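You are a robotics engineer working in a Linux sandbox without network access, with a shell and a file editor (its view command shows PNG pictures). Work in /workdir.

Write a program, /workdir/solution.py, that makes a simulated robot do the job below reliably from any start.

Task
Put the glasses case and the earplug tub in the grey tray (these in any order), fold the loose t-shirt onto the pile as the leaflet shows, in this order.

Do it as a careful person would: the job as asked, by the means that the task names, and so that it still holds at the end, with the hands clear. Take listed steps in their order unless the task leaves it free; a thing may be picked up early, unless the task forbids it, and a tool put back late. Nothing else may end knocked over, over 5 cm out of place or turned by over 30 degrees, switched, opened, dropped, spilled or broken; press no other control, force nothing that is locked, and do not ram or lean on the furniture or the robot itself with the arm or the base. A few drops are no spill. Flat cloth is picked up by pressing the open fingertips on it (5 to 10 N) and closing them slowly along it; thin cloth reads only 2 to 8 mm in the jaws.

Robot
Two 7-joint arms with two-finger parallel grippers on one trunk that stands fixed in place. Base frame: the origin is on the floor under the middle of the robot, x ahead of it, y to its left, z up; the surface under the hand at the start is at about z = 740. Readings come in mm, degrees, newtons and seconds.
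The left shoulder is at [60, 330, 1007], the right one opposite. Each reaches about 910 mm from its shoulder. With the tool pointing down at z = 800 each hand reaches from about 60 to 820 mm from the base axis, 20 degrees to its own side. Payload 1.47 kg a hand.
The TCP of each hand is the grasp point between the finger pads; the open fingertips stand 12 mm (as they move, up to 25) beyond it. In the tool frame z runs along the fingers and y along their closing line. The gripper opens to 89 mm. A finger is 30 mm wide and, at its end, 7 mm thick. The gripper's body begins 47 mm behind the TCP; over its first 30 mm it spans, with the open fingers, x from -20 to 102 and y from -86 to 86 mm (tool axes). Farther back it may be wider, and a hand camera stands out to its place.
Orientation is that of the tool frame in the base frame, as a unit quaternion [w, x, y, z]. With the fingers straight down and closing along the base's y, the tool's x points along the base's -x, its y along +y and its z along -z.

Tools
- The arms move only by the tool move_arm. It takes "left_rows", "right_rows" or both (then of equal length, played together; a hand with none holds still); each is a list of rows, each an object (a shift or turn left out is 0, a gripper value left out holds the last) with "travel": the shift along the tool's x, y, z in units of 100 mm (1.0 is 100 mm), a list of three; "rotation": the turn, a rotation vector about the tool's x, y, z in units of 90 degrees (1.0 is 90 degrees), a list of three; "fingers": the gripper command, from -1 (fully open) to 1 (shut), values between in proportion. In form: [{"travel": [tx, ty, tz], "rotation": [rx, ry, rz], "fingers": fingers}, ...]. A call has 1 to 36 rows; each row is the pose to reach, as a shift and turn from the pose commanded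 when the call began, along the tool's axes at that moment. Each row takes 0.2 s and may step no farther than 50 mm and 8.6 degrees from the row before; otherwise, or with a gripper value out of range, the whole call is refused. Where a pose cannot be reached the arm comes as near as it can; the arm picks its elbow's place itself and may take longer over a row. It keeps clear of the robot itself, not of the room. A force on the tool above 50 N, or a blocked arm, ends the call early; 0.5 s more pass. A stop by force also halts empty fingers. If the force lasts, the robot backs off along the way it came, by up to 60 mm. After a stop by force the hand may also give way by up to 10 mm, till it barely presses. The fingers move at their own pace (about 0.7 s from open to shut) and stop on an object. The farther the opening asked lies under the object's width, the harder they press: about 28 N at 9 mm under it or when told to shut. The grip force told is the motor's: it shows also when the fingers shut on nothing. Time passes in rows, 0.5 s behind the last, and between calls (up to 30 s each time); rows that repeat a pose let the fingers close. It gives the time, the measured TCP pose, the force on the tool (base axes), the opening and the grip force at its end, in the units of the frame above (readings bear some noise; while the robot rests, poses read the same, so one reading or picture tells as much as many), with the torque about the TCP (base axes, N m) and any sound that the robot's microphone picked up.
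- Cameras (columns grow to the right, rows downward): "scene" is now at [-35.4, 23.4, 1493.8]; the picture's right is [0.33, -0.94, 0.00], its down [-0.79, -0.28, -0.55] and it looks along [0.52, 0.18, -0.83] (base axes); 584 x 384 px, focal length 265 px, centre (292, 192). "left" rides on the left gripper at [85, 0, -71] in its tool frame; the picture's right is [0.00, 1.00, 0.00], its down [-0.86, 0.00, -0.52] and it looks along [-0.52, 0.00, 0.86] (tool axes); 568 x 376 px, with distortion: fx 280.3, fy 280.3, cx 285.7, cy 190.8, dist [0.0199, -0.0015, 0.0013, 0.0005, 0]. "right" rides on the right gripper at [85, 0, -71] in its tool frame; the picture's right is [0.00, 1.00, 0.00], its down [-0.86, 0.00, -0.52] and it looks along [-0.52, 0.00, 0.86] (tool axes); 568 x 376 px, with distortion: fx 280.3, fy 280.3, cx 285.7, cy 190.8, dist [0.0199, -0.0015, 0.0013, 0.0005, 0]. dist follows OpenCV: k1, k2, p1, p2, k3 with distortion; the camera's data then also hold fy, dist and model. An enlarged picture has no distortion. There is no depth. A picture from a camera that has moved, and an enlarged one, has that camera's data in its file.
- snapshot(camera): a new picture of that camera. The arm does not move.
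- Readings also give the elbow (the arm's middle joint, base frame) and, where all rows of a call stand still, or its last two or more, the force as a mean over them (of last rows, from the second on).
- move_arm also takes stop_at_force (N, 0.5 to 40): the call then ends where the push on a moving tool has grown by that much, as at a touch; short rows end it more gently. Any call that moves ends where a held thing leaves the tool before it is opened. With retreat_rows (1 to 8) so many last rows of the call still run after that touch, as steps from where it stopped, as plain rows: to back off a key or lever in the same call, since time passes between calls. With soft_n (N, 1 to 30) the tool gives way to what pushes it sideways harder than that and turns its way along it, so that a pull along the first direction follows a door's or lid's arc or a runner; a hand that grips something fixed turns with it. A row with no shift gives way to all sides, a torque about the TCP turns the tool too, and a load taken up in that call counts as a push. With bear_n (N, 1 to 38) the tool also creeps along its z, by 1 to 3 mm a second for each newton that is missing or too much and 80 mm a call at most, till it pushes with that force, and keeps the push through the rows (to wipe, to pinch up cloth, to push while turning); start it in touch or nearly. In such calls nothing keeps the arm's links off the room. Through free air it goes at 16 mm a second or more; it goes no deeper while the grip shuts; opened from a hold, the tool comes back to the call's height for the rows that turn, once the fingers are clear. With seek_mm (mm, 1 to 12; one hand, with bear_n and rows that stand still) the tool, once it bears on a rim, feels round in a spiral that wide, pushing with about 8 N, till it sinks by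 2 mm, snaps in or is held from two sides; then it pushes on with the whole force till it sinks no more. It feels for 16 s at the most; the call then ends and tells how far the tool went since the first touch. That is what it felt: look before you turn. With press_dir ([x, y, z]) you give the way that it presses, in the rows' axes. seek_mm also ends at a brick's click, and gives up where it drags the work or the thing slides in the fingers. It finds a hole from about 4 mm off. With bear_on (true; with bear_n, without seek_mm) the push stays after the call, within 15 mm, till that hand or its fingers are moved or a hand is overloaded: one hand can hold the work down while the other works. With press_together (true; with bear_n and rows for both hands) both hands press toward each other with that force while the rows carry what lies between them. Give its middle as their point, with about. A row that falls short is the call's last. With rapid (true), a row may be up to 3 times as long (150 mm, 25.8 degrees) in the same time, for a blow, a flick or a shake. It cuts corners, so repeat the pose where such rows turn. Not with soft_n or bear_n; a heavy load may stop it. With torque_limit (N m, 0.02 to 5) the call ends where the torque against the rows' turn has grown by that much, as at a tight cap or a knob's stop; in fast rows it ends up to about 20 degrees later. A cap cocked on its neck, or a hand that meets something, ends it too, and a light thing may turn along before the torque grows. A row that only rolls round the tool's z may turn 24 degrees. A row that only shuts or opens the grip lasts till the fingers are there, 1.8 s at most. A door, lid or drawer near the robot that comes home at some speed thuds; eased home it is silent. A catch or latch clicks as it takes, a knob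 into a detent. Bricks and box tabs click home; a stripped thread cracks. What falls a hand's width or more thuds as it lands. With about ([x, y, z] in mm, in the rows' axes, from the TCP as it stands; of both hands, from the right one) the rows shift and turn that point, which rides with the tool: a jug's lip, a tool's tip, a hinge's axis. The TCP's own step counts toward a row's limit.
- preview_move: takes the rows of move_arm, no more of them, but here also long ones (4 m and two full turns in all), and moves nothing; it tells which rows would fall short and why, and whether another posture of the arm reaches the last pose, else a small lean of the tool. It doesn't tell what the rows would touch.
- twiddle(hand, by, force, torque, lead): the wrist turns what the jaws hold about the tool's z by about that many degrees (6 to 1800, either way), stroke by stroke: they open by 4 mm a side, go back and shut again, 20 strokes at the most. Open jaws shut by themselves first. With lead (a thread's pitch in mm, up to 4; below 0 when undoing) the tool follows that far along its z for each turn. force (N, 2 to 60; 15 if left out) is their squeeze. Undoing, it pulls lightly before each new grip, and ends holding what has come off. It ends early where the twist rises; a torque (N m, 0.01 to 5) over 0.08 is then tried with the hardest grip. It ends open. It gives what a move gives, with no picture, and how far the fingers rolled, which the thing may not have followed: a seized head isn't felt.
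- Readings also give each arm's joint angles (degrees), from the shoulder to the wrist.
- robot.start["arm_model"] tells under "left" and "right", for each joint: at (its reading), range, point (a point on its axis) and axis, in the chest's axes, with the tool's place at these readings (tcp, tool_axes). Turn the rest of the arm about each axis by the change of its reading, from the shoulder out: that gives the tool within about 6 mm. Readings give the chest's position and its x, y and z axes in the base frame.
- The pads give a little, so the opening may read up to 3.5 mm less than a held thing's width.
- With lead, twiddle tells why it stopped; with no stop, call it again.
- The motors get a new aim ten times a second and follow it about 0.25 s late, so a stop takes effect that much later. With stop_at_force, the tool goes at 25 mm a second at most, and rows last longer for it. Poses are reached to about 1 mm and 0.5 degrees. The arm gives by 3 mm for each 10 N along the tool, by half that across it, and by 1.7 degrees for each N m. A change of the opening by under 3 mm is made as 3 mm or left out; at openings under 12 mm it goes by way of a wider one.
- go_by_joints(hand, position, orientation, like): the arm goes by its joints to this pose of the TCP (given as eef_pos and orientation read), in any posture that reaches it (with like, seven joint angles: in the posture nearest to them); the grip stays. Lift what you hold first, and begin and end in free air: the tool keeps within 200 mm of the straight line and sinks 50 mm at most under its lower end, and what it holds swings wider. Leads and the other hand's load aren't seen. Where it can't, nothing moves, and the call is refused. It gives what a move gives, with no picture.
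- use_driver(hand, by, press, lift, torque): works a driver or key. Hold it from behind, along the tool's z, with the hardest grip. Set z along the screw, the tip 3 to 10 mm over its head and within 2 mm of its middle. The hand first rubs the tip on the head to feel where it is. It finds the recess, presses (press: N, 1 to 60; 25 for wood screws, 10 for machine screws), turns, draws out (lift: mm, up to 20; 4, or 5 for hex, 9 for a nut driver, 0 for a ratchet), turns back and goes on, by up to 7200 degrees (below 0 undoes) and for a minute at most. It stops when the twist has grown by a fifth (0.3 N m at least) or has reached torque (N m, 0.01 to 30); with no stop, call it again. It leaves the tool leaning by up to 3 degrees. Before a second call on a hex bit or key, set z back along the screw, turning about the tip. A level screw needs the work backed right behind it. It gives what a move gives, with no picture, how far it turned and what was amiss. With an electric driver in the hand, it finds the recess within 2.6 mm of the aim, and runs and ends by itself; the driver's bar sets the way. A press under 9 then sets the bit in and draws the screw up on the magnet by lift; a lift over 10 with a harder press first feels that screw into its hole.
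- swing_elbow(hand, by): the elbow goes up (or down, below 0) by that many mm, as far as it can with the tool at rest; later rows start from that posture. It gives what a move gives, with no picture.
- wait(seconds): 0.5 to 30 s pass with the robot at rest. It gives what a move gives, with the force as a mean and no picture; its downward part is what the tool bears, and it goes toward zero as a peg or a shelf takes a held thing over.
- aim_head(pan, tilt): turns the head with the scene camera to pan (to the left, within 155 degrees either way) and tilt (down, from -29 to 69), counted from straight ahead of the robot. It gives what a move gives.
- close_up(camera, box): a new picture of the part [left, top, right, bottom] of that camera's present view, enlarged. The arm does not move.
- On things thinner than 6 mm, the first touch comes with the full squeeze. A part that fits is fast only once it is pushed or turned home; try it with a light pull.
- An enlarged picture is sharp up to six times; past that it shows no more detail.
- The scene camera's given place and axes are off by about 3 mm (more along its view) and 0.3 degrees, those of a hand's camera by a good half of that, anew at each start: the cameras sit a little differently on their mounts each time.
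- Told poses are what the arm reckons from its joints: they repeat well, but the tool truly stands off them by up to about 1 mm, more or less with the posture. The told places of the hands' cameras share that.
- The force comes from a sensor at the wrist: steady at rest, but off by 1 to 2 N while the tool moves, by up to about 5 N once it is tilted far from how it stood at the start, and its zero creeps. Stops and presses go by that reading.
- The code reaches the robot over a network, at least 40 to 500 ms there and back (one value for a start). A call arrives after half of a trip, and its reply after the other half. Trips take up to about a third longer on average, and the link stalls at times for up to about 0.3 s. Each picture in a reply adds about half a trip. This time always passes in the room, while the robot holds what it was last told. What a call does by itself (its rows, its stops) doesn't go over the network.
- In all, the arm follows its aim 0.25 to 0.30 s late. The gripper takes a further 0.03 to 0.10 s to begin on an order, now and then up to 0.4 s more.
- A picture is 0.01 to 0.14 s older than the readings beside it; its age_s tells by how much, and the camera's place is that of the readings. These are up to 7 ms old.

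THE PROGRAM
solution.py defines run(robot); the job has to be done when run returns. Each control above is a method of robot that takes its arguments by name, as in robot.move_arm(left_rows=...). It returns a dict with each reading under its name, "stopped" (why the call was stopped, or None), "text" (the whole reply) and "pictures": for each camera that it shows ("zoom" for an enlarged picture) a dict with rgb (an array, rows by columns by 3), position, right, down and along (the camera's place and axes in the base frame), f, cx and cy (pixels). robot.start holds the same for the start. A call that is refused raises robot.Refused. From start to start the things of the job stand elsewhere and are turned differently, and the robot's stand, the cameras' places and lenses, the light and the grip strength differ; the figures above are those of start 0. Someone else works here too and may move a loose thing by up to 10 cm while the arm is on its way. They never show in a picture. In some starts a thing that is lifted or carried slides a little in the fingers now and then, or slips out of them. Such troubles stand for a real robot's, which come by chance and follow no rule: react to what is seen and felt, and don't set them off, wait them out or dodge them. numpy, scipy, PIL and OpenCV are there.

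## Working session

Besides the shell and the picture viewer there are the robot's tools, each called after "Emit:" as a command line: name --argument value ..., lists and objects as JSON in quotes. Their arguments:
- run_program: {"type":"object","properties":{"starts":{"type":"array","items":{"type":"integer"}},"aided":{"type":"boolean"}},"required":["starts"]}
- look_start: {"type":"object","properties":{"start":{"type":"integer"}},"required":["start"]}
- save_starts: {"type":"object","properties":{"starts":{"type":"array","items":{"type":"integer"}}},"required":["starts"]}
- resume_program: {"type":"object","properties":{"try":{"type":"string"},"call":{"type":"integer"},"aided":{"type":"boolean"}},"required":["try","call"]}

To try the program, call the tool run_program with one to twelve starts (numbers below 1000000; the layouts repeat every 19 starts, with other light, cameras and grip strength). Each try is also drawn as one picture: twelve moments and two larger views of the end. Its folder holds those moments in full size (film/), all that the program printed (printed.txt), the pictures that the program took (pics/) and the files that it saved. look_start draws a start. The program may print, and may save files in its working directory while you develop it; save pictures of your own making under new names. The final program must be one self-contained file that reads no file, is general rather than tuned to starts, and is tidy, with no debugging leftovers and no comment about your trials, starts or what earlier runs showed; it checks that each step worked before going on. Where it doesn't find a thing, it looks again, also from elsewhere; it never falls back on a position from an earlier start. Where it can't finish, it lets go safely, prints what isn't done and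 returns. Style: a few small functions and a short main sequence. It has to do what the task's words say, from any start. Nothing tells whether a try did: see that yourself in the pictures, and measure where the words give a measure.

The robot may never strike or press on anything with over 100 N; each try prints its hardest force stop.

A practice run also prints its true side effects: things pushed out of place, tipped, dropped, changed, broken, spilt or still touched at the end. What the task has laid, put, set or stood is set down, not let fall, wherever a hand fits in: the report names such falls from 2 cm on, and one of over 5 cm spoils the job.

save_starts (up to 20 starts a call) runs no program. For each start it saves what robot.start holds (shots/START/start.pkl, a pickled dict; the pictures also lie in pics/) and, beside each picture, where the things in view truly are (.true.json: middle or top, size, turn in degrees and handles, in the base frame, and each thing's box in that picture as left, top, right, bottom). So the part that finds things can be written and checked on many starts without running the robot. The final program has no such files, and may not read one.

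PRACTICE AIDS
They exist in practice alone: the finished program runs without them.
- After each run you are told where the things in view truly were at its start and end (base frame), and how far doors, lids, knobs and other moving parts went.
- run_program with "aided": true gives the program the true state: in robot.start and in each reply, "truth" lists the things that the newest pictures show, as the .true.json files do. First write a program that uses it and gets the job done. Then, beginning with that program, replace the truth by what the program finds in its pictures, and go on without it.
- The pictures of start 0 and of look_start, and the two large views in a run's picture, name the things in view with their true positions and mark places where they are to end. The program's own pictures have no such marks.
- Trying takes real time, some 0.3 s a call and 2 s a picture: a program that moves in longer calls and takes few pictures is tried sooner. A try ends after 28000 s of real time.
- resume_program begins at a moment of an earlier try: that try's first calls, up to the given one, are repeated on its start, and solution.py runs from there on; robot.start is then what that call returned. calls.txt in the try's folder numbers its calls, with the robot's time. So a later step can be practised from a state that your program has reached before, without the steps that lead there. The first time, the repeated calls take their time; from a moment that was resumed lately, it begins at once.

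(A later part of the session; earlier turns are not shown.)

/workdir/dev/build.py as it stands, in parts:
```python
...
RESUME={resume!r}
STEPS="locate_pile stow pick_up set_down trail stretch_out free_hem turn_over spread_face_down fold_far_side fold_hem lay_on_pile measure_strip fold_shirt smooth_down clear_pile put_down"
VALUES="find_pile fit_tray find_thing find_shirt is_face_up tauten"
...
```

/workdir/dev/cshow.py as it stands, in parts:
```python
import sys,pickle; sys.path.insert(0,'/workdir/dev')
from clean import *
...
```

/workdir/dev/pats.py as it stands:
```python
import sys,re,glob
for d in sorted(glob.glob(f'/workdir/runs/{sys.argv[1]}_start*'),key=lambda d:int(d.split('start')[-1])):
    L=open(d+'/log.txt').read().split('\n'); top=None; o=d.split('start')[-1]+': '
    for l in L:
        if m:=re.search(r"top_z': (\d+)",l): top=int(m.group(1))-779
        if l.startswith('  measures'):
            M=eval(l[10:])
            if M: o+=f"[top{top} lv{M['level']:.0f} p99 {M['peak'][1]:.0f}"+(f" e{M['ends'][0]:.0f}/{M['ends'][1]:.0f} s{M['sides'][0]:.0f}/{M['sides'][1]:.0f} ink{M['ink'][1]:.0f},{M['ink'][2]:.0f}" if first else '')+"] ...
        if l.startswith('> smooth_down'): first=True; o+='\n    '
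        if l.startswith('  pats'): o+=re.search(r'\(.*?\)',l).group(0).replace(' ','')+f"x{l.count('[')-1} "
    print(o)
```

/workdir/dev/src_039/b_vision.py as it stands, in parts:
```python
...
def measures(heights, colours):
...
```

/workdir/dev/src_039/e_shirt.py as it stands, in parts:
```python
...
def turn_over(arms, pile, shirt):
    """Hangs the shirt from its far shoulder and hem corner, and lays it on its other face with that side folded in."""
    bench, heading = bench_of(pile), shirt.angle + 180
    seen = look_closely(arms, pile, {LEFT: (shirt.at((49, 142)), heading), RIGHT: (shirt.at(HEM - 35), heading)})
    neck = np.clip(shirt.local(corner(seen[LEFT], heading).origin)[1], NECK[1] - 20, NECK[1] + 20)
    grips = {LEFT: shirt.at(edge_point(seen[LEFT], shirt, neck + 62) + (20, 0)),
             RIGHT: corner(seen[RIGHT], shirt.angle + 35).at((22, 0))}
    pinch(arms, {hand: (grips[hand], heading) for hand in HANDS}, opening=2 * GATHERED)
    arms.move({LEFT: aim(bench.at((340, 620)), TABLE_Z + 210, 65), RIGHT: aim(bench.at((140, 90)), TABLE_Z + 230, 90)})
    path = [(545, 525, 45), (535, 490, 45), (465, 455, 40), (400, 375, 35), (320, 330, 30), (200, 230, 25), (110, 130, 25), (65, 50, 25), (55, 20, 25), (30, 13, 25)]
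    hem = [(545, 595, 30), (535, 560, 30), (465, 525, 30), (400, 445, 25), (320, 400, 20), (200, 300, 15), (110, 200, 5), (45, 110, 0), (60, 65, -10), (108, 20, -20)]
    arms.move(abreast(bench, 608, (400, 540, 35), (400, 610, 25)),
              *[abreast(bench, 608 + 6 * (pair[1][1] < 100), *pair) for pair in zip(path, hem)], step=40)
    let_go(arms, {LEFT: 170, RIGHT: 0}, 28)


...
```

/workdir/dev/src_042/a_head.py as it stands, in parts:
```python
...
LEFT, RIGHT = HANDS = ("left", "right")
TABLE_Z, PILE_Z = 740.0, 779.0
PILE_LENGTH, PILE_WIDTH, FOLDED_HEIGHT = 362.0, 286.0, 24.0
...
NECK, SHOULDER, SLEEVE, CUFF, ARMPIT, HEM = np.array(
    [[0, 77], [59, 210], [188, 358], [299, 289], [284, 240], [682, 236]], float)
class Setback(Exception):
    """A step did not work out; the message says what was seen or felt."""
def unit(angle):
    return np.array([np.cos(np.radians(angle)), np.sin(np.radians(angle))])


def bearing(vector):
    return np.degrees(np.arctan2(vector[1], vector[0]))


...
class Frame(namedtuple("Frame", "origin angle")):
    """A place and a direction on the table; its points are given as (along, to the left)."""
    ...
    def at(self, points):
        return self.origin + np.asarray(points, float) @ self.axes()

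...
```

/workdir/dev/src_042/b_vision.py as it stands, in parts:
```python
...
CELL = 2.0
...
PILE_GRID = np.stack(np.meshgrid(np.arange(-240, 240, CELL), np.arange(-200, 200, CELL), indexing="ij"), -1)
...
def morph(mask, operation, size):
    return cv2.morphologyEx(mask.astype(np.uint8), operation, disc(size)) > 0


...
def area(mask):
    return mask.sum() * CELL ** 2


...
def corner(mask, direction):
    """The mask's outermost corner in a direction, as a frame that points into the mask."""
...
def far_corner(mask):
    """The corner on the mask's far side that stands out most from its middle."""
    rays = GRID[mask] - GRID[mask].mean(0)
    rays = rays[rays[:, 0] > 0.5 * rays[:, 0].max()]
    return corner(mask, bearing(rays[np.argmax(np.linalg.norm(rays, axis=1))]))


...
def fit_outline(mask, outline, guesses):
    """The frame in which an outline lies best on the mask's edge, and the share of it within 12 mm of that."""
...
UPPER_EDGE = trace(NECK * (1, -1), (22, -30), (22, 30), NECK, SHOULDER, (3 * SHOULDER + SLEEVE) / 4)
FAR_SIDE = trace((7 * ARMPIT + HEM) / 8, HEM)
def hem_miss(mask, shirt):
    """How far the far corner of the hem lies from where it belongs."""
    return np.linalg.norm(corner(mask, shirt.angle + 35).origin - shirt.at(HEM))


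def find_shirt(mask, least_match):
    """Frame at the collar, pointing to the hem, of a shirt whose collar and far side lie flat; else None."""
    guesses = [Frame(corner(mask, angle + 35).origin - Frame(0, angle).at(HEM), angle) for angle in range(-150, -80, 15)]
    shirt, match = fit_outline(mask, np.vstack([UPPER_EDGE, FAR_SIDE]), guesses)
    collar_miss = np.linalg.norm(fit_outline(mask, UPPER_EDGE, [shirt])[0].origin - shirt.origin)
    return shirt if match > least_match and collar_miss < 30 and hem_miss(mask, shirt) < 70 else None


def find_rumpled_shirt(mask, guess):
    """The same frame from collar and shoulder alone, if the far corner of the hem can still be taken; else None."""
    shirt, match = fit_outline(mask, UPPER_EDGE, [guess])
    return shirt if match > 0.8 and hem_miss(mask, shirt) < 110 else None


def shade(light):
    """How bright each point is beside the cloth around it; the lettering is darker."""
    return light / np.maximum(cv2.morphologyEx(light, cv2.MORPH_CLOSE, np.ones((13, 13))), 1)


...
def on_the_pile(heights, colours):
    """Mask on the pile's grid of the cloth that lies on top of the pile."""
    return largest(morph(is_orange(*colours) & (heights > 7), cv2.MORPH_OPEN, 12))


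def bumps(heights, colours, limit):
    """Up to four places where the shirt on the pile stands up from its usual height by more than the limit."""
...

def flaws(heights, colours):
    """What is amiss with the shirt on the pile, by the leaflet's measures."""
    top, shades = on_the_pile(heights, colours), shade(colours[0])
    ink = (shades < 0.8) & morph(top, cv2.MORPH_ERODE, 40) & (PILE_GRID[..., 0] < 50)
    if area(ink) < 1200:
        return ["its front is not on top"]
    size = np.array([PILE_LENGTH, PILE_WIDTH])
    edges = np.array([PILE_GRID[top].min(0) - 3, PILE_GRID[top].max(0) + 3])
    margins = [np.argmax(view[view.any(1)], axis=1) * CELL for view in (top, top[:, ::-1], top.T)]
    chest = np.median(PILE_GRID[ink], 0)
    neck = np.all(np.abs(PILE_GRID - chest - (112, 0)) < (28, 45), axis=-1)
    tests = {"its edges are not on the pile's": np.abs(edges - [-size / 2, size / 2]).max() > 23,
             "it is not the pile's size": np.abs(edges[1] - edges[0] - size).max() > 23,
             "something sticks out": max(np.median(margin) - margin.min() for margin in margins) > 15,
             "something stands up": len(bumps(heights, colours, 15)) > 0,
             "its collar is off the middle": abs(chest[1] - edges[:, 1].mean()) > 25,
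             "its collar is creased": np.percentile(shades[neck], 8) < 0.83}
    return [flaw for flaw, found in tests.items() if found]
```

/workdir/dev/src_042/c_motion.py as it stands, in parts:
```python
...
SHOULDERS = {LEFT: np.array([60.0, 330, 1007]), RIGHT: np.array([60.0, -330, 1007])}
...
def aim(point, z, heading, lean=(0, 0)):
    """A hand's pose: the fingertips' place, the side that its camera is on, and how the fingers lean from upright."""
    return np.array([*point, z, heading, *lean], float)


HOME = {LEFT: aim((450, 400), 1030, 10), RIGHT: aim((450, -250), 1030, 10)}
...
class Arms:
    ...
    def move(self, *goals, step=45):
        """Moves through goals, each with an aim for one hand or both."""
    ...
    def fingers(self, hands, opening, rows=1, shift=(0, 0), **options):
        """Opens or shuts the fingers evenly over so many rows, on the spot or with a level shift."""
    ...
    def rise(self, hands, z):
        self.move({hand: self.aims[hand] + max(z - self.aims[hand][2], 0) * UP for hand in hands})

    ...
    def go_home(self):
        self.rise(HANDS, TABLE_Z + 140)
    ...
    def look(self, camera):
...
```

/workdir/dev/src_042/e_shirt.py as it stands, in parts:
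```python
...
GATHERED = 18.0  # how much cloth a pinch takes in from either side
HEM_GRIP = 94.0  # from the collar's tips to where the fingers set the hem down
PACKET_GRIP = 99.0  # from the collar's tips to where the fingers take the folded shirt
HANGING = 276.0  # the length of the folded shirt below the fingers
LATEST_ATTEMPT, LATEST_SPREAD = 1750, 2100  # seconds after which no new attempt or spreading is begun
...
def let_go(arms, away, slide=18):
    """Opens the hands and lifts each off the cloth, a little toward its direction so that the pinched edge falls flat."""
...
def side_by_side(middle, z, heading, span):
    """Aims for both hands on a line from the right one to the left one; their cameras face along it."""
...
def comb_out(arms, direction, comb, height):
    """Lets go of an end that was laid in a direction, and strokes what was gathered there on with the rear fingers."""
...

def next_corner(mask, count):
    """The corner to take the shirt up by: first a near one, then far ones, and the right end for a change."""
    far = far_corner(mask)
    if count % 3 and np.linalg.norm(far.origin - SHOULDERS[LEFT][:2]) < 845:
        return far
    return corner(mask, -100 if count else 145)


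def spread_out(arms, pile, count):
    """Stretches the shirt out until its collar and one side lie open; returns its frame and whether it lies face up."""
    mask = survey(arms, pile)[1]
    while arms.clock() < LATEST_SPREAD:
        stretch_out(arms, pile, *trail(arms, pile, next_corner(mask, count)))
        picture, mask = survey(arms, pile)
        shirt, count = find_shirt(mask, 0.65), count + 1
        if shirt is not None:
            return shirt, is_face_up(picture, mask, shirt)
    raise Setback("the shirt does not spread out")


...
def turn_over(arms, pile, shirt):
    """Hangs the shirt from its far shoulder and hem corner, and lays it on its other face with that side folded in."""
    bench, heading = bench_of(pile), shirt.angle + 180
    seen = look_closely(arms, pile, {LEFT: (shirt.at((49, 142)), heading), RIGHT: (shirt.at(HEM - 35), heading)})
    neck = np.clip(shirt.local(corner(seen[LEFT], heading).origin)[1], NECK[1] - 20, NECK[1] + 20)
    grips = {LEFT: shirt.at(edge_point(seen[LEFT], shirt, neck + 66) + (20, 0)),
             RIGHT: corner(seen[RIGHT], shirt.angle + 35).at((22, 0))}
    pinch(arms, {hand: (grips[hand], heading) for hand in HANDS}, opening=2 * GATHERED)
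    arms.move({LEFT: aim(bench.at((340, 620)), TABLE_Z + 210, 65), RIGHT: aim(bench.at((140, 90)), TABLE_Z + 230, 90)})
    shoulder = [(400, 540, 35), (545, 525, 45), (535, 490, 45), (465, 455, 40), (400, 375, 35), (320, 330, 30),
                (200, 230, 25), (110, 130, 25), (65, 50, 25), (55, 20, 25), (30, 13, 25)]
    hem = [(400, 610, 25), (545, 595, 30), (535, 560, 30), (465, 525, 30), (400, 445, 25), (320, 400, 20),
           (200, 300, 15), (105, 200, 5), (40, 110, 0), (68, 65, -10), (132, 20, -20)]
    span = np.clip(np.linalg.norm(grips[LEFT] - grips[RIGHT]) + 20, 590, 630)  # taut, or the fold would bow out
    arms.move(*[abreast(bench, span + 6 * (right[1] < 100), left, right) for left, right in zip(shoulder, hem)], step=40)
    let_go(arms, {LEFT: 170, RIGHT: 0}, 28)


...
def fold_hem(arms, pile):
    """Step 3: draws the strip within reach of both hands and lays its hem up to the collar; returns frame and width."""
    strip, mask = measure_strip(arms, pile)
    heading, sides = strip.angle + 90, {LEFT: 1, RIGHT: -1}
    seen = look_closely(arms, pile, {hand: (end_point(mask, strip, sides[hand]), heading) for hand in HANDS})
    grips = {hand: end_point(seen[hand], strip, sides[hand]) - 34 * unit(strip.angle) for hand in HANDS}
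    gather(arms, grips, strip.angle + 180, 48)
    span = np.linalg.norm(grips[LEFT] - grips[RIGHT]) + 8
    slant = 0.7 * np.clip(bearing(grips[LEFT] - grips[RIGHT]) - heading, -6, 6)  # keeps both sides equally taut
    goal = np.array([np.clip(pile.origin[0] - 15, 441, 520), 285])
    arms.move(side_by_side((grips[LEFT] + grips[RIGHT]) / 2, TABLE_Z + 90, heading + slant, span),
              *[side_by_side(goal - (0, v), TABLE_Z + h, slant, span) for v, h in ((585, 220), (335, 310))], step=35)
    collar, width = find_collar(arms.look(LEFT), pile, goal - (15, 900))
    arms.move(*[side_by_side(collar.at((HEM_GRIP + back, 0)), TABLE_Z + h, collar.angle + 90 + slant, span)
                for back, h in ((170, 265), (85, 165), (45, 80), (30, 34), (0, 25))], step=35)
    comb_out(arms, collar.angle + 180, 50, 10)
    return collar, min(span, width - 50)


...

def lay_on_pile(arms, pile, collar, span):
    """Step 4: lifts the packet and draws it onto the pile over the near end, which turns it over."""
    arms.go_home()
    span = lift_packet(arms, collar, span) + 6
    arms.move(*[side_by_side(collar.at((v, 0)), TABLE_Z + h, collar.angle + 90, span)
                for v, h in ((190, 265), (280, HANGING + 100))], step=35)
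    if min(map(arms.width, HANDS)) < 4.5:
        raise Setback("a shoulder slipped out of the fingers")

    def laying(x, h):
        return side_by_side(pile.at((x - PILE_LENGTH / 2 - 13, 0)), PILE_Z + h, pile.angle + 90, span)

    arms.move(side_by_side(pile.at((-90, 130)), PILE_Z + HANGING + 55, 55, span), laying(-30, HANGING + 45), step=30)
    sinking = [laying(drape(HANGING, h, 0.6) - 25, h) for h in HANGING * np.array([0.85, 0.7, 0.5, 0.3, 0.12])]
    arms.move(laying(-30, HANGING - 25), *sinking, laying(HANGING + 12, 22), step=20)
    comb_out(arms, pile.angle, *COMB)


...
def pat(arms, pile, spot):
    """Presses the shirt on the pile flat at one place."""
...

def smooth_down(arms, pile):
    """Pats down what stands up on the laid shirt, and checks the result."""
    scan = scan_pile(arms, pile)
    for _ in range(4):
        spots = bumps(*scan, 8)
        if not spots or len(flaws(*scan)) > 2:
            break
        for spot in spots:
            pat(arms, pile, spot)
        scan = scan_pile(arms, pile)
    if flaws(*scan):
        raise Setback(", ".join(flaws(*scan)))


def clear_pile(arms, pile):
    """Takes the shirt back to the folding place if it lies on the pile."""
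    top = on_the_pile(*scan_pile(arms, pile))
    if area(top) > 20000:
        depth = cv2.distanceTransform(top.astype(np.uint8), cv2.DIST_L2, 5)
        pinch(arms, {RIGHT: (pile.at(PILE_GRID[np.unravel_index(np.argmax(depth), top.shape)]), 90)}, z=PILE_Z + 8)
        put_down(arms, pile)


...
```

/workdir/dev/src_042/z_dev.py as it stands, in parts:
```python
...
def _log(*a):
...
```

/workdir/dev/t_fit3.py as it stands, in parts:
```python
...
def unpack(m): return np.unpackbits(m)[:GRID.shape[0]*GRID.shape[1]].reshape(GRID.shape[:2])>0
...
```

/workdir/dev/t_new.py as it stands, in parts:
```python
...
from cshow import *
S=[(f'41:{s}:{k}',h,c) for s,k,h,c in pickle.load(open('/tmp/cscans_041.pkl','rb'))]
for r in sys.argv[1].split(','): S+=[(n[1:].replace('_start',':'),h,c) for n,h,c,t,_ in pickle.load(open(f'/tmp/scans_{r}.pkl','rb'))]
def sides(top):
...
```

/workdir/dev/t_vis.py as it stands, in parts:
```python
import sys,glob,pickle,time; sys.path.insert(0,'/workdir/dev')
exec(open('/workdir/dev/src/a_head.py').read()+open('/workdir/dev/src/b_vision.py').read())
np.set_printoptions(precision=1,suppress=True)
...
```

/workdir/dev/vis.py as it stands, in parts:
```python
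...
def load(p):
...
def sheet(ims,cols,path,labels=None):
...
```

View /tmp/a.png

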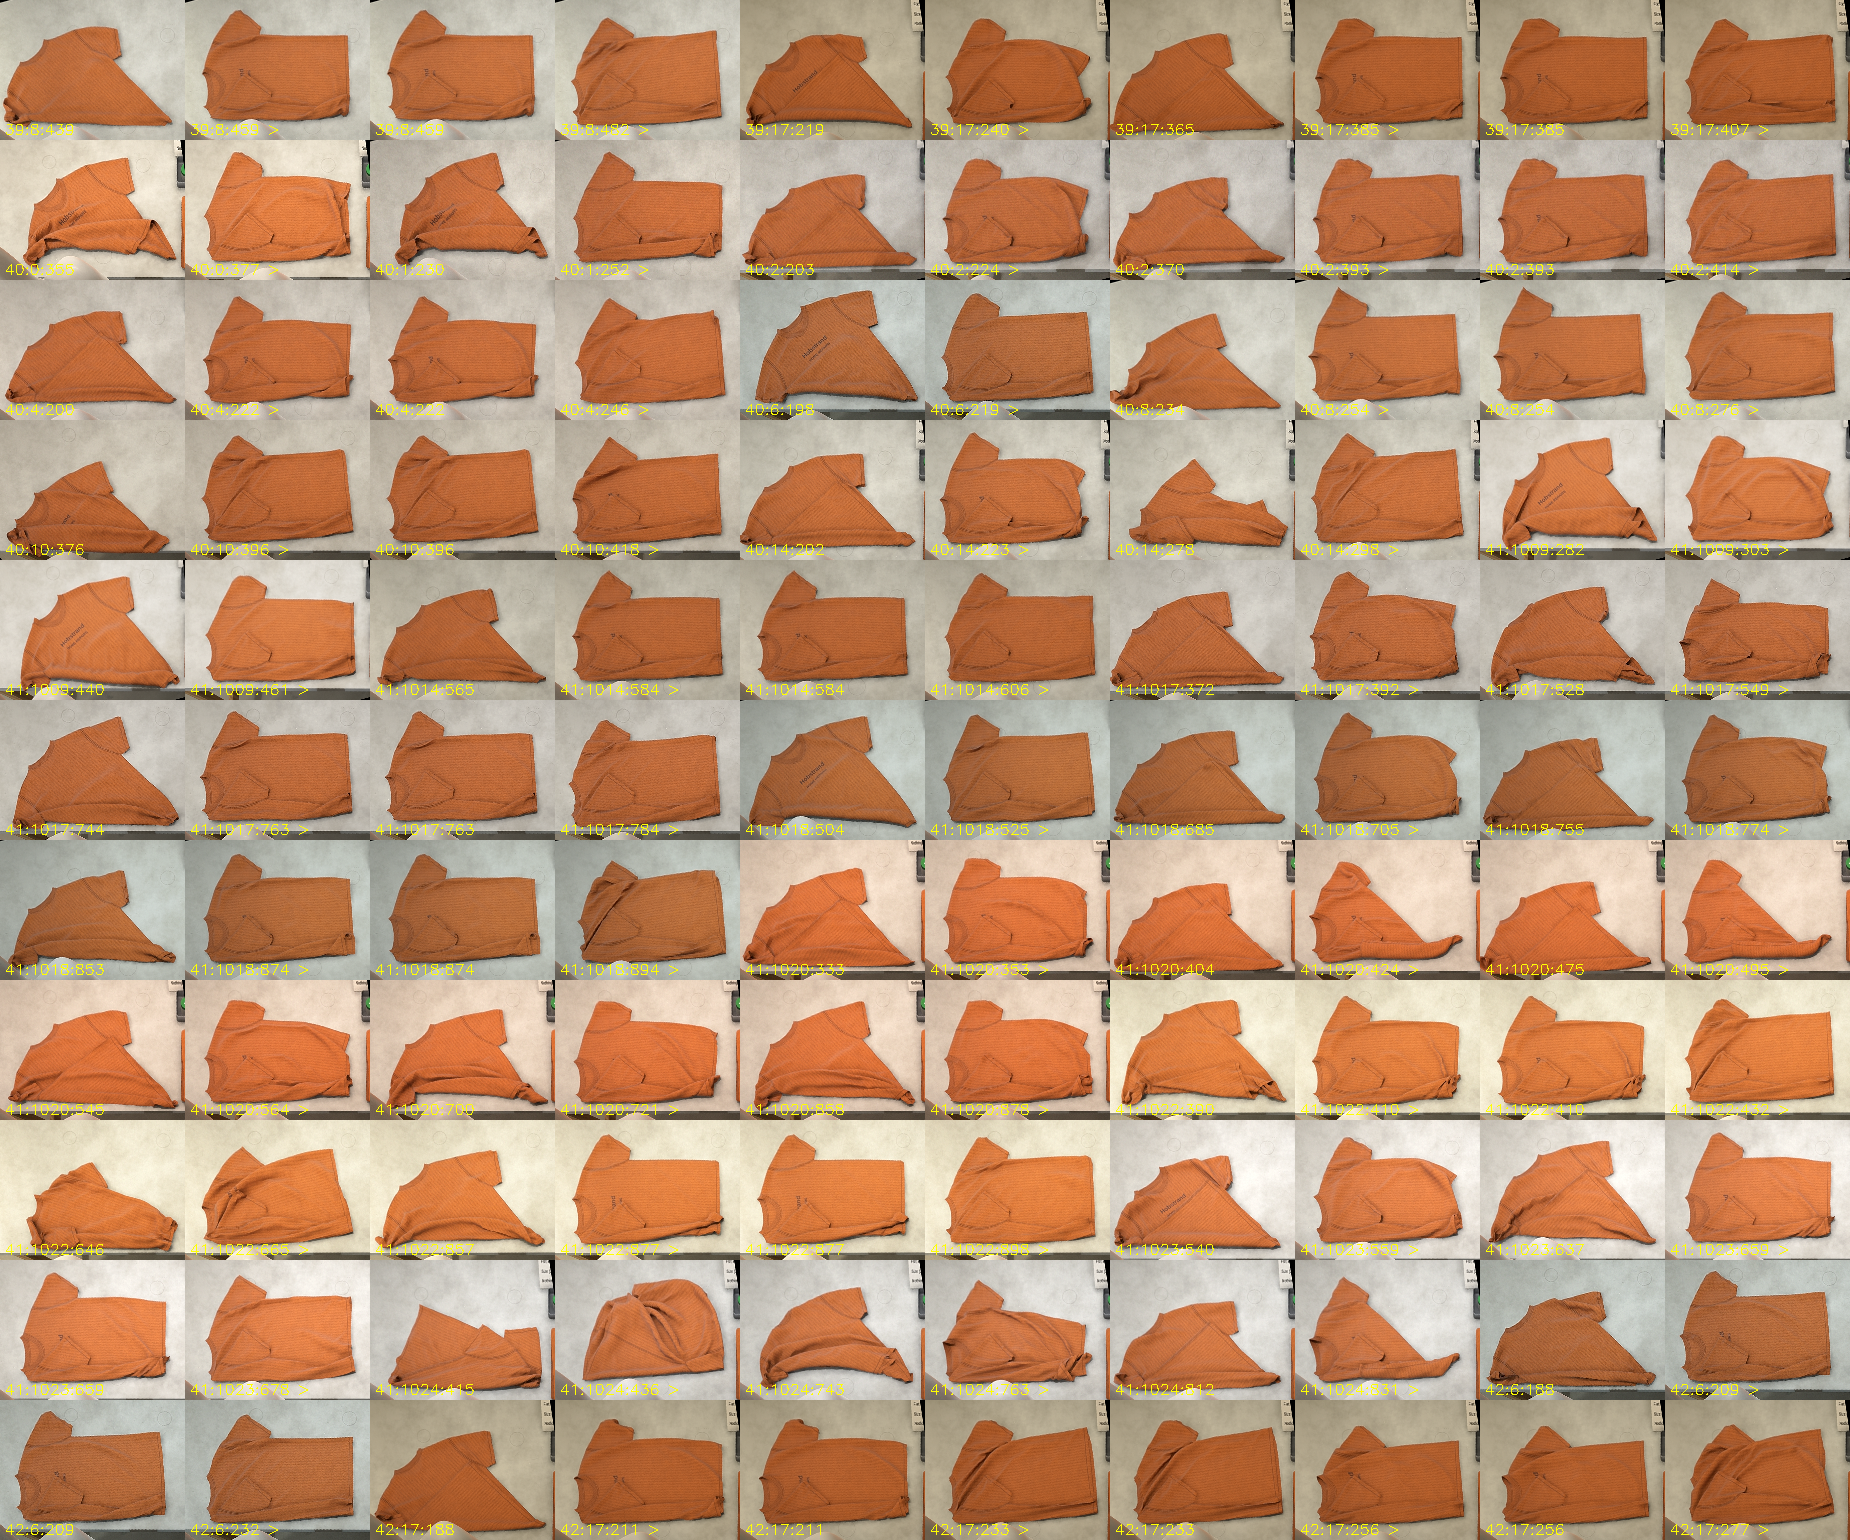

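```bash
cd /workdir; for r in 038 039 040; do python3 dev/pats.py $r 2>/dev/null | cut -c1-330 | grep "x[0-9]" | head -9; done
```

```text
    [top44 lv24 p99 14 e-170/160 s-144/134 ink-18,4] (8,8,0)x4 [top38 lv22 p99 10] (8,22,0)x3 [top33 lv22 p99 8] (40,0,25)x0 [top33 lv22 p99 8] 
    [top54 lv24 p99 16 e-166/176 s-140/136 ink-6,20] (36,12,0)x4 [top34 lv24 p99 12] (36,25,0)x4 [top33 lv24 p99 10] (8,0,25)x2 [top34 lv22 p99 12] 
    [top50 lv26 p99 10 e-168/172 s-156/134 ink-22,6] (36,0,25)x2 [top44 lv26 p99 10] (20,15,0)x4 [top44 lv24 p99 12] (20,30,0)x4 [top36 lv22 p99 8] 
    [top38 lv24 p99 14 e-176/154 s-138/132 ink-24,22] (8,8,0)x4 [top33 lv24 p99 8] (8,22,0)x0 [top33 lv24 p99 6] (40,0,25)x0 [top33 lv24 p99 8] 
    [top41 lv22 p99 12 e-174/160 s-154/134 ink-22,4] (36,12,0)x4 [top39 lv22 p99 12] (36,25,0)x1 [top39 lv22 p99 10] (8,0,25)x2 [top37 lv20 p99 10] 
    [top40 lv26 p99 12 e-172/160 s-152/138 ink-20,13] (36,0,25)x4 [top36 lv24 p99 10] (20,15,0)x2 [top36 lv26 p99 8] (20,30,0)x2 [top33 lv24 p99 8] 
    [top38 lv22 p99 14 e-166/168 s-140/138 ink-8,8] (8,8,0)x4 [top34 lv24 p99 14] (8,22,0)x4 [top33 lv22 p99 12] (40,0,25)x3 [top33 lv24 p99 8] 
    [top42 lv24 p99 16 e-168/162 s-148/134 ink-14,5] (36,12,0)x4 [top36 lv22 p99 10] (36,25,0)x2 [top36 lv22 p99 10] (8,0,25)x3 [top40 lv22 p99 8] 
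    [top41 lv26 p99 14 e-172/170 s-138/134 ink-10,0] (36,12,0)x4 [top37 lv24 p99 8] (36,25,0)x0 [top37 lv24 p99 8] (8,0,25)x1 [top40 lv24 p99 10] 
```

```bash
cd /workdir; cat > dev/t_crease.py <<'E'
import sys,pickle; sys.path.insert(0,'/workdir/dev')
from cshow import *
S=[(f'41:{s}:{k}',h,c) for s,k,h,c in pickle.load(open('/tmp/cscans_041.pkl','rb'))]
for r in '039,040,042'.split(','): S+=[(n[1:].replace('_start',':'),h,c) for n,h,c,t,_ in pickle.load(open(f'/tmp/scans_{r}.pkl','rb'))]
out=[];last=None
for n,h,c in S:
    top=on_the_pile(h,c)
    if area(top)<60000: continue
    key=n.rsplit(':',1)[0]; k=int(n.rsplit(':',1)[1])
    if last and last[0]==key and k-last[1]<40 and not n.startswith('42'): last=(key,k); continue
    last=(key,k)
    x,y=np.moveaxis(PILE_GRID,-1,0)
    sh=shade(c[0]); ink=(sh<0.8)&morph(top,cv2.MORPH_ERODE,40)&(x<50)
    if area(ink)<1200: continue
    chest=np.median(PILE_GRID[ink],0)
    neck=np.all(np.abs(PILE_GRID-chest-(112,0))<(28,45),axis=-1)
    wide=np.all(np.abs(PILE_GRID-chest-(115,0))<(35,110),axis=-1)&morph(top,cv2.MORPH_ERODE,16)
    a=np.percentile(sh[neck],8); b=area(wide&(sh<0.78))
    im=np.ascontiguousarray(np.moveaxis(c,0,-1).clip(0,255).astype(np.uint8)[::-1,::-1][10:130,15:-15])
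    out.append((b,a,n,im))
out.sort(key=lambda t:-t[0])
sheet([o[3] for o in out],10,'/tmp/a.png',['%s %.0f %.2f'%(o[2][:7],o[0],o[1]) for o in out])
E
python3 dev/t_crease.py
```

```text
(no output)
```

View /tmp/a.png

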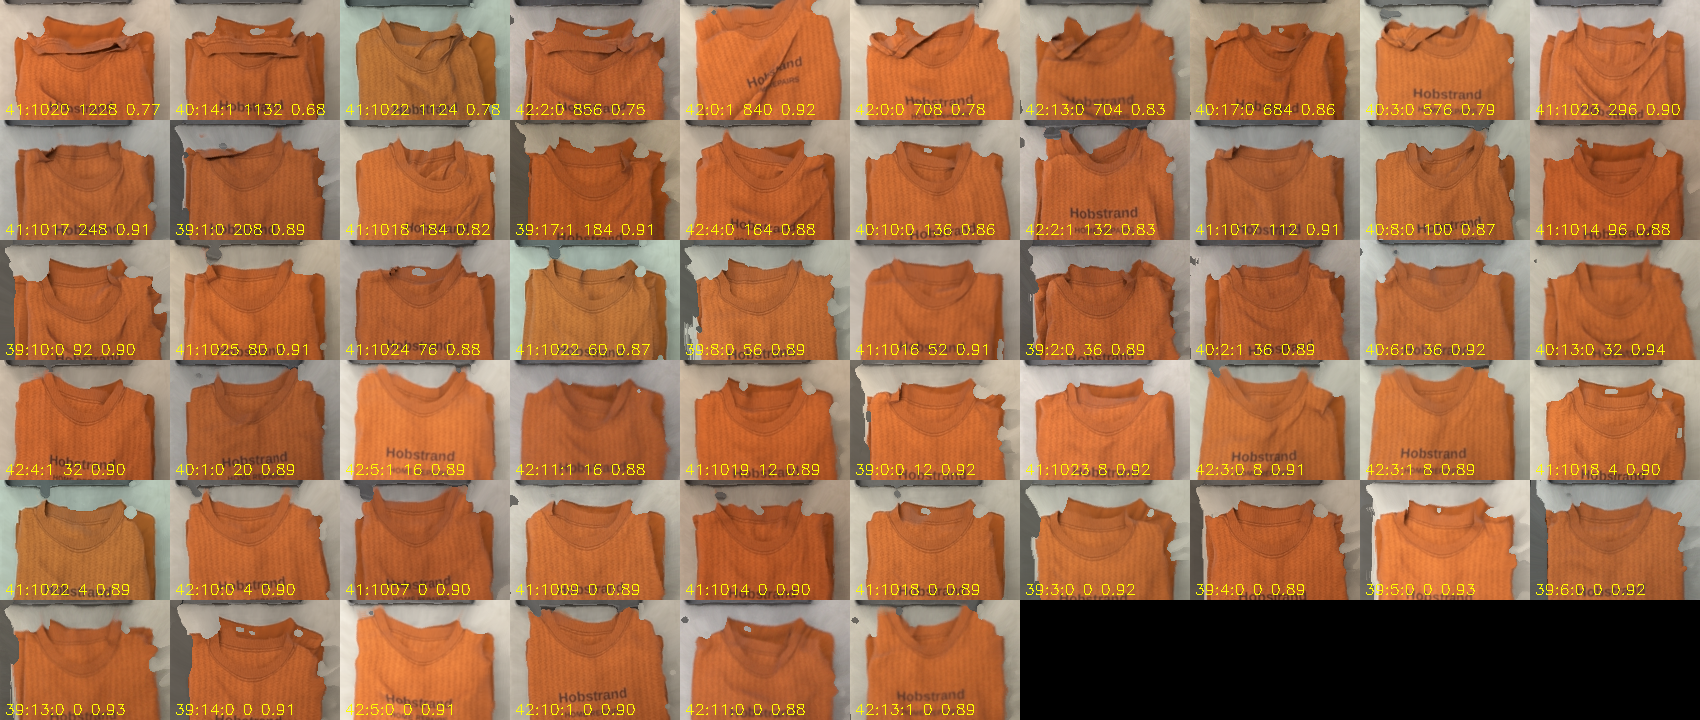

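```bash
cd /workdir; python3 - <<'E'
import re
p='dev/src/b_vision.py'; s=open(p).read()
old=s[s.index('def find_shirt('):s.index('def find_rumpled_shirt(')]
new='''def find_shirt(mask, least_match):
    """Frame at the collar, pointing to the hem, of a shirt whose collar and far side lie flat; else None."""
    guesses = [Frame(corner(mask, angle + 35).origin - Frame(0, angle).at(HEM), angle) for angle in range(-150, -80, 15)]
    shirt, match = fit_outline(mask, np.vstack([UPPER_EDGE, FAR_SIDE]), guesses)
    if match < least_match or hem_miss(mask, shirt) > 70:
        return None
    by_collar, collar_match = fit_outline(mask, UPPER_EDGE, [shirt])
    if np.linalg.norm(by_collar.origin - shirt.origin) < 30:
        return shirt
    return by_collar if collar_match > 0.95 and hem_miss(mask, by_collar) < 110 else None


'''
s=s.replace(old,new)
s=s[:s.index('def flaws(')]+'''def collar_end(heights, colours):
    """The middle of the far end of the shirt on the pile, in the pile's frame."""
    along, across = PILE_GRID[on_the_pile(heights, colours)].T
    shoulders = across[along > along.max() - 70]
    return np.array([along.max() + 3, (shoulders.min() + shoulders.max()) / 2])


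def chest_print(heights, colours):
    """The middle of the print on the shirt on the pile, or None if none shows."""
    ink = (shade(colours[0]) < 0.8) & morph(on_the_pile(heights, colours), cv2.MORPH_ERODE, 40) & (PILE_GRID[..., 0] < 50)
    return np.median(PILE_GRID[ink], 0) if area(ink) > 1200 else None


def has_come_apart(heights, colours):
    """Whether the front is not on top, or the hem has dropped back to the near end and makes a hump there."""
    if chest_print(heights, colours) is None:
        return True
    along, across = np.moveaxis(PILE_GRID, -1, 0)
    top = morph(on_the_pile(heights, colours), cv2.MORPH_ERODE, 24)
    quarters = [[top & (side * across > 20) & (np.abs(along - middle) < 55) for middle in (-110, 70)] for side in (1, -1)]
    return not all(near_end.any() and far_end.any() and heights[near_end].mean() - heights[far_end].mean() < 20
                   for near_end, far_end in quarters)


def has_collar_fallen_back(heights, colours):
    """Whether deep folds show around the collar."""
    around = np.all(np.abs(PILE_GRID - chest_print(heights, colours) - (115, 0)) < (35, 110), axis=-1)
    return area(around & morph(on_the_pile(heights, colours), cv2.MORPH_ERODE, 16) & (shade(colours[0]) < 0.78)) > 420


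def straightness(mask):
    """The slant of the edge where a mask's rows begin, and how far the mask sticks out from that straight line."""
    rows = np.flatnonzero(mask.any(1))
    edge, inner = np.argmax(mask[rows], axis=1), slice(len(rows) // 8, -len(rows) // 8)
    line = np.polyfit(rows[inner], edge[inner], 1)
    return abs(bearing((1, line[0]))), CELL * np.max(np.polyval(line, rows) - edge)


def flaws(heights, colours):
    """What is amiss with the shirt on the pile, by the leaflet's measures."""
    top, size = on_the_pile(heights, colours), np.array([PILE_LENGTH, PILE_WIDTH])
    edges = np.array([PILE_GRID[top].min(0) - 3, PILE_GRID[top].max(0) + 3])
    slant, overhang = np.max([straightness(view) for view in (top, top[:, ::-1], top.T)], axis=0)
    tests = {"its edges are not on the pile's": np.abs(edges - [-size / 2, size / 2]).max() > 25,
             "it is not the pile's size": np.abs(edges[1] - edges[0] - size).max() > 25,
             "it is not square": slant > 9,
             "something sticks out": overhang > 15,
             "something stands up": len(bumps(heights, colours, 19)) > 0,
             "its collar is off the middle": abs(chest_print(heights, colours)[1] - edges[:, 1].mean()) > 27,
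             "its collar is creased": has_collar_fallen_back(heights, colours)}
    return [flaw for flaw, found in tests.items() if found]
'''
open(p,'w').write(s)

p='dev/src/e_shirt.py'; s=open(p).read()
s=s.replace('HEM_GRIP = 94.0','HEM_GRIP = 116.0').replace('PACKET_GRIP = 99.0','PACKET_GRIP = 122.0').replace('HANGING = 276.0','HANGING = 270.0')
old=s[s.index('def next_corner('):s.index('def spread_out(')]
new='''def next_corner(mask, count):
    """The corner to take the shirt up by: a near one, then far ones; the right end if the collar lies that way."""
    if count == 0:
        return corner(mask, 145)
    far = far_corner(mask)
    mirrored = find_shirt(mask[:, ::-1], 0.65) is not None
    if mirrored or count % 4 == 0 or np.linalg.norm(far.origin - SHOULDERS[LEFT][:2]) > 845:
        return corner(mask, -100)
    return far


'''
s=s.replace(old,new)
s=s.replace('neck + 66','neck + 62').replace('grips[RIGHT]) + 20, 590, 630)','grips[RIGHT]) + 24, 607, 630)')
s=s.replace('let_go(arms, {LEFT: 170, RIGHT: 0}, 28)','let_go(arms, {LEFT: 170, RIGHT: CORNER_OUT}, 28)')
s=s.replace('comb_out(arms, collar.angle + 180, 50, 10)','comb_out(arms, collar.angle + 180, *HEM_COMB)')
s=s.replace('PILE_LENGTH / 2 - 13','PILE_LENGTH / 2 - 18')
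old=s[s.index('def smooth_down('):s.index('def clear_pile(')]
new='''def shoulder_lanes(pile, place, height, span):
    """Aims for both hands on either side of a place on the pile, with their fingers closing along it."""
    return side_by_side(pile.at(place), PILE_Z + height, pile.angle + 90, span)


def comb_collar(arms, pile, heights, colours):
    """Turns a collar that fell back out again, with the fingertips skimming the chest."""
    middle = collar_end(heights, colours)[1]
    lanes = np.all(np.abs(np.abs(PILE_GRID - (0, middle)) - (70, 85)) < 20, axis=-1) & (PILE_GRID[..., 0] > 0)
    chest = np.clip(np.percentile(heights[lanes], 80), 20, 34)
    arms.openings.update(dict.fromkeys(HANDS, 12))
    arms.move(*[shoulder_lanes(pile, (60, middle), chest + up, 170) for up in (80, 28)])
    arms.move(*[shoulder_lanes(pile, (on, middle), chest + up, 170) for on, up in ((80, 0), (200, -5), (210, 40))], step=12)
    arms.rise(HANDS, PILE_Z + 100)


def stroke_shoulders(arms, pile, end):
    """Strokes both shoulders toward the far end, which takes the slack out of the top layer."""
    arms.openings.update(dict.fromkeys(HANDS, 12))
    arms.move(*[shoulder_lanes(pile, end - (42, 0), height, 196) for height in (100, 22)])
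    arms.fingers(HANDS, 12, rows=10, bear_n=6)
    arms.fingers(HANDS, 12, rows=6, shift=24 * unit(pile.angle), bear_n=6)
    arms.rise(HANDS, PILE_Z + 100)
    arms.move({LEFT: HOME[LEFT]})


def inspect(arms, pile):
    """Scans the shirt on the pile and makes sure that it still is a packet with its front on top."""
    scan = scan_pile(arms, pile)
    if has_come_apart(*scan):
        raise Setback("it came apart on the pile")
    return scan


def smooth_down(arms, pile):
    """Combs, strokes and pats the laid shirt as far as it needs it, and checks the result."""
    scan = inspect(arms, pile)
    if has_collar_fallen_back(*scan):
        comb_collar(arms, pile, *scan)
        scan = inspect(arms, pile)
    for count in range(4):
        end, spots = collar_end(*scan), bumps(*scan, 8)
        short = count < 3 and end[0] < PILE_LENGTH / 2
        if not (short or spots):
            break
        if short:
            stroke_shoulders(arms, pile, end)
        for spot in spots:
            pat(arms, pile, spot)
        scan = inspect(arms, pile)
    if flaws(*scan):
        raise Setback(", ".join(flaws(*scan)))


'''
s=s.replace(old,new)
s=s.replace('''    def laying(x, h):
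        return side_by_side(pile.at((x - PILE_LENGTH / 2 - 18, 0)), PILE_Z + h, pile.angle + 90, span)
''','''    def laying(x, h):
        return across_pile(pile, (x - PILE_LENGTH / 2 - 18, 0), h, span)
''')
blk=s[s.index('def shoulder_lanes('):s.index('def comb_collar(')]
s=s.replace(blk,'').replace('def lay_on_pile(',blk+'def lay_on_pile(').replace('shoulder_lanes','across_pile')
open(p,'w').write(s)
E
cat > dev/exp.py <<'E'
_scan_pile = scan_pile
def scan_pile(arms, pile):
    _log("  stereo", "pile", _N[0], *pile.origin); r = _scan_pile(arms, pile); arms.look("scene")
    try: _log("  flaws", has_come_apart(*r), collar_end(*r), flaws(*r))
    except Exception as e: _log("  flaws ?", e)
    return r

_lay = lay_on_pile
def lay_on_pile(arms, pile, collar, span):
    arms.go_home(); _log("  packet", _N[0], collar, span); arms.move({LEFT: aim(collar.at((150, -60)), 1100, 0, (17, 0))}); arms.look(LEFT)
    _lay(arms, pile, collar, span)
E
cat > dev/variants.py <<'E'


V=dict(LATEST_ATTEMPT=330,LATEST_SPREAD=420,HEM_GRIP=116,PACKET_GRIP=122,HANGING=270,COMB=(104,6),HEM_COMB=(50,10),CORNER_OUT=0)
G1=dict(HEM_GRIP=108,PACKET_GRIP=115,HANGING=272,COMB=(98,6)); G2=dict(HEM_GRIP=118,PACKET_GRIP=125,HANGING=268,COMB=(108,5))
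H=dict(HEM_COMB=(64,2)); C=dict(CORNER_OUT=-45)
VARIANTS={0:G1|H,2:G1|C,3:G1|H|C,4:G1,5:G1|H,7:G1|C,8:G2|H,9:G2|C,10:G2|H|C,13:G2|H,16:G2,17:G2|H|C}
E
sed -i 's/smooth_down clear_pile put_down"/smooth_down clear_pile put_down comb_collar stroke_shoulders"/' dev/build.py
python3 dev/build.py dev dev/exp.py; cd /tmp/fk; timeout 500 python3 /workdir/dev/fake.py 040_start17 x 2>&1 | tail -20; cat /workdir/dev/fake.py | head -60
```

```text
1200 lines
stow t=70 None
stow t=123 None
trail t=155 (array([602., 216.]), np.float64(706.2420751088592))
stretch_out t=177 None
turn_over t=210 None
fold_far_side t=236 None
fold_hem t=270 (Frame(origin=array([444., 312.]), angle=np.float64(-91.1123996162978)), np.float64(194.0))
lay_on_pile t=307 None
bumps t=318 [array([ 6., 44.])]
flaws t=318 ['something stands up', 'its collar is creased']
bumps t=337 []
flaws t=337 ['its collar is creased']
bumps t=337 [array([ 0., 30.]), array([136.,  86.]), array([70., 38.]), array([28., 78.])]
bumps t=381 []
flaws t=381 ['its collar is creased']
bumps t=381 [array([ 8., 40.]), array([-48.,  38.]), array([138.,  86.]), array([-130., -102.])]
EXC IndexError('list index out of range')
rt 7 calls 257
"""fake.py TRY : plays solution.py against ideal arms and the pictures of a dev try"""
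import sys,re,glob,pickle; sys.path.insert(0,'/workdir/dev')
import numpy as np
from scipy.spatial.transform import Rotation as Rt
from vis import load
from relief import pictures
d='/workdir/runs/'+sys.argv[1]; P=pictures(d); log=open(d+'/log.txt').read()
skip=[(int(a),int(a)+(6 if len(sys.argv)>2 else 10)) for a in re.findall(r'stereo packet (\d+)',log)]
P=[(c,p) for c,p in P if not any(a<c<=b for a,b in skip)]
G={}; exec(open('/workdir/solution.py').read(),G)
class Refused(Exception): pass
class Fake:
    Refused=Refused
    def __init__(s):
        s.start=pickle.load(open('/workdir/shots/%s/start.pkl'%d.split('start')[-1],'rb')); s.r=dict(s.start); s.k=0; s.n=0
    def out(s,dt): s.r=dict(s.r,t=s.r["t"]+dt,stopped=None,text=""); s.n+=1; return s.r
    def go_by_joints(s,hand,position,orientation,like):
        s.r=dict(s.r); s.r[hand+'_eef_pos']=position; s.r[hand+'_orientation']=orientation; s.r[hand+'_joint angles']=[0]*7; return s.out(3)
    def aim_head(s,**k): return s.out(1)
    def move_arm(s,**k):
        s.r=dict(s.r)
        for h in('left','right'):
            rows=k.get(h+'_rows')
            if not rows: continue
            assert len(rows)<=36; T=np.array([[0,0,0]]+[r['travel'] for r in rows])*100; Q=Rt.from_rotvec(np.array([[0,0,0]]+[r['rotation'] for r in rows])*90,degrees=True)
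            assert np.linalg.norm(np.diff(T,axis=0),axis=1).max()<=50 and np.degrees((Q[:-1].inv()*Q[1:]).magnitude()).max()<=8.6
            R=Rt.from_quat(np.roll(s.r[h+'_orientation'],-1)); s.r[h+'_eef_pos']=list(np.array(s.r[h+'_eef_pos'])+R.apply(T[-1])); s.r[h+'_orientation']=list(np.roll((R*Q[-1]).as_quat(),1))
            o=(1-rows[-1]['fingers'])*44.5; s.r[h+'_gripper_width']=9 if o<1 else o+9 if 39<o<44 else o; n=len(rows)
        return s.out(n*.2+.7)
    def pic(s,name):
        while name not in P[s.k][1].split('/')[-1]: s.k+=1
        s.k+=1; return dict(s.out(.1),pictures={name:load(P[s.k-1][1])})
    def snapshot(s,camera): return s.pic(camera)
    def close_up(s,camera,box): return s.pic('zoom')
f=Fake(); lp=G['locate_pile']; seen=[]
def locate(arms):
    if not seen: seen.append(lp(arms))
    return seen[0]
G['locate_pile']=locate
for n in 'stow trail stretch_out turn_over fold_far_side fold_hem lay_on_pile bumps flaws put_down clear_pile'.split():
    def w(n,g):
        def h(*a,**k):
            r=g(*a,**k); print(n,'t=%.0f'%f.r['t'],r); return r
        G[n]=h
    w(n,G[n])
try: G['run'](f)
except IndexError: print('out of pictures')
```

```bash
cd /workdir; cat > /tmp/t.py <<'E'
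import sys,pickle; sys.path.insert(0,'/workdir/dev')
from t_fit4 import *
S=[(f'41:{s}:{k}',h,c) for s,k,h,c in pickle.load(open('/tmp/cscans_041.pkl','rb'))]
for r in '040,042'.split(','): S+=[(n[1:].replace('_start',':'),h,c) for n,h,c,t,_ in pickle.load(open(f'/tmp/scans_{r}.pkl','rb'))]
for i,(n,h,c) in enumerate(S):
    if i+1<len(S) and S[i+1][0].rsplit(':',1)[0]==n.rsplit(':',1)[0] and not n.startswith('42') and not has_come_apart(*S[i+1][1:]): continue
    if area(on_the_pile(h,c))<5000: assert has_come_apart(h,c); continue
    print(n,'APART' if has_come_apart(h,c) else (collar_end(h,c),flaws(h,c)))
ch=0
for r,(F,old) in A:
    if old is None and r[3]=='spread':
        m=unpack(r[5])
        if find_shirt(m,0.65) is not None: print('new accept',r[0],r[1])
E
time python3 /tmp/t.py
```

```text
41:1007:323 (array([181.,   0.]), [])
41:1009:613 (array([171.,   0.]), [])
41:1014:291 (array([157.,   1.]), ["it is not the pile's size"])
41:1014:689 (array([173.,   5.]), [])
41:1016:321 (array([173.,   7.]), [])
41:1017:286 (array([173.,   0.]), ['something sticks out'])
41:1017:876 (array([175.,   3.]), [])
41:1018:601 (array([165.,  -1.]), ["it is not the pile's size"])
41:1018:944 (array([165.,  -3.]), ["it is not the pile's size", 'something stands up', 'its collar is off the middle'])
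41:1019:314 (array([167.,  -1.]), [])
41:1020:243 (array([159.,   2.]), ['its collar is creased'])
41:1022:564 (array([171.,   6.]), ['its collar is creased'])
41:1022:947 (array([181.,   0.]), [])
41:1023:309 (array([159.,   0.]), ["it is not the pile's size"])
41:1023:756 (array([177.,  11.]), [])
41:1024:270 (array([177.,   3.]), [])
41:1025:283 (array([175.,   8.]), [])
40:1:2 (array([183.,   0.]), [])
40:2:3 (array([177.,  -2.]), [])
40:3:3 (array([195.,   3.]), [])
40:6:2 (array([173.,   0.]), [])
40:8:2 (array([179.,  -1.]), [])
40:10:3 (array([169.,  -2.]), [])
40:10:4 APART
40:10:5 APART
40:10:6 APART
40:13:2 (array([175.,   3.]), ["its edges are not on the pile's", "it is not the pile's size", 'it is not square'])
40:14:3 (array([165.,   1.]), ["it is not the pile's size", 'its collar is creased'])
40:17:2 (array([175.,   3.]), ['its collar is creased'])
42:0:0 (array([175.,  -6.]), ['its collar is creased'])
42:0:1 (array([203.,  -1.]), ['something stands up', 'its collar is off the middle', 'its collar is creased'])
42:2:0 (array([159.,  -2.]), ["it is not the pile's size", 'something stands up', 'its collar is creased'])
42:2:1 (array([185.,   1.]), ['something stands up'])
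42:3:0 APART
42:3:1 APART
42:4:0 APART
42:4:1 APART
42:5:0 (array([185.,   3.]), ['something stands up'])
42:5:1 (array([175.,   5.]), ['something stands up'])
42:10:0 (array([179.,  -1.]), ['something stands up'])
42:10:1 (array([191.,  -3.]), ['something stands up'])
42:11:0 (array([163.,   3.]), [])
42:11:1 (array([171.,   3.]), [])
42:13:0 APART
42:13:1 APART
new accept 041_start1024 355
new accept 042_start17 157
real	0m8.593s
user	0m8.705s
sys	0m0.204s
```

```bash
cd /workdir; sed -i 's/LATEST_ATTEMPT=330,LATEST_SPREAD=420/LATEST_ATTEMPT=0,LATEST_SPREAD=330/' dev/variants.py; python3 dev/build.py dev dev/exp.py; cp -r dev/src dev/src_043
```

```text
1200 lines
```

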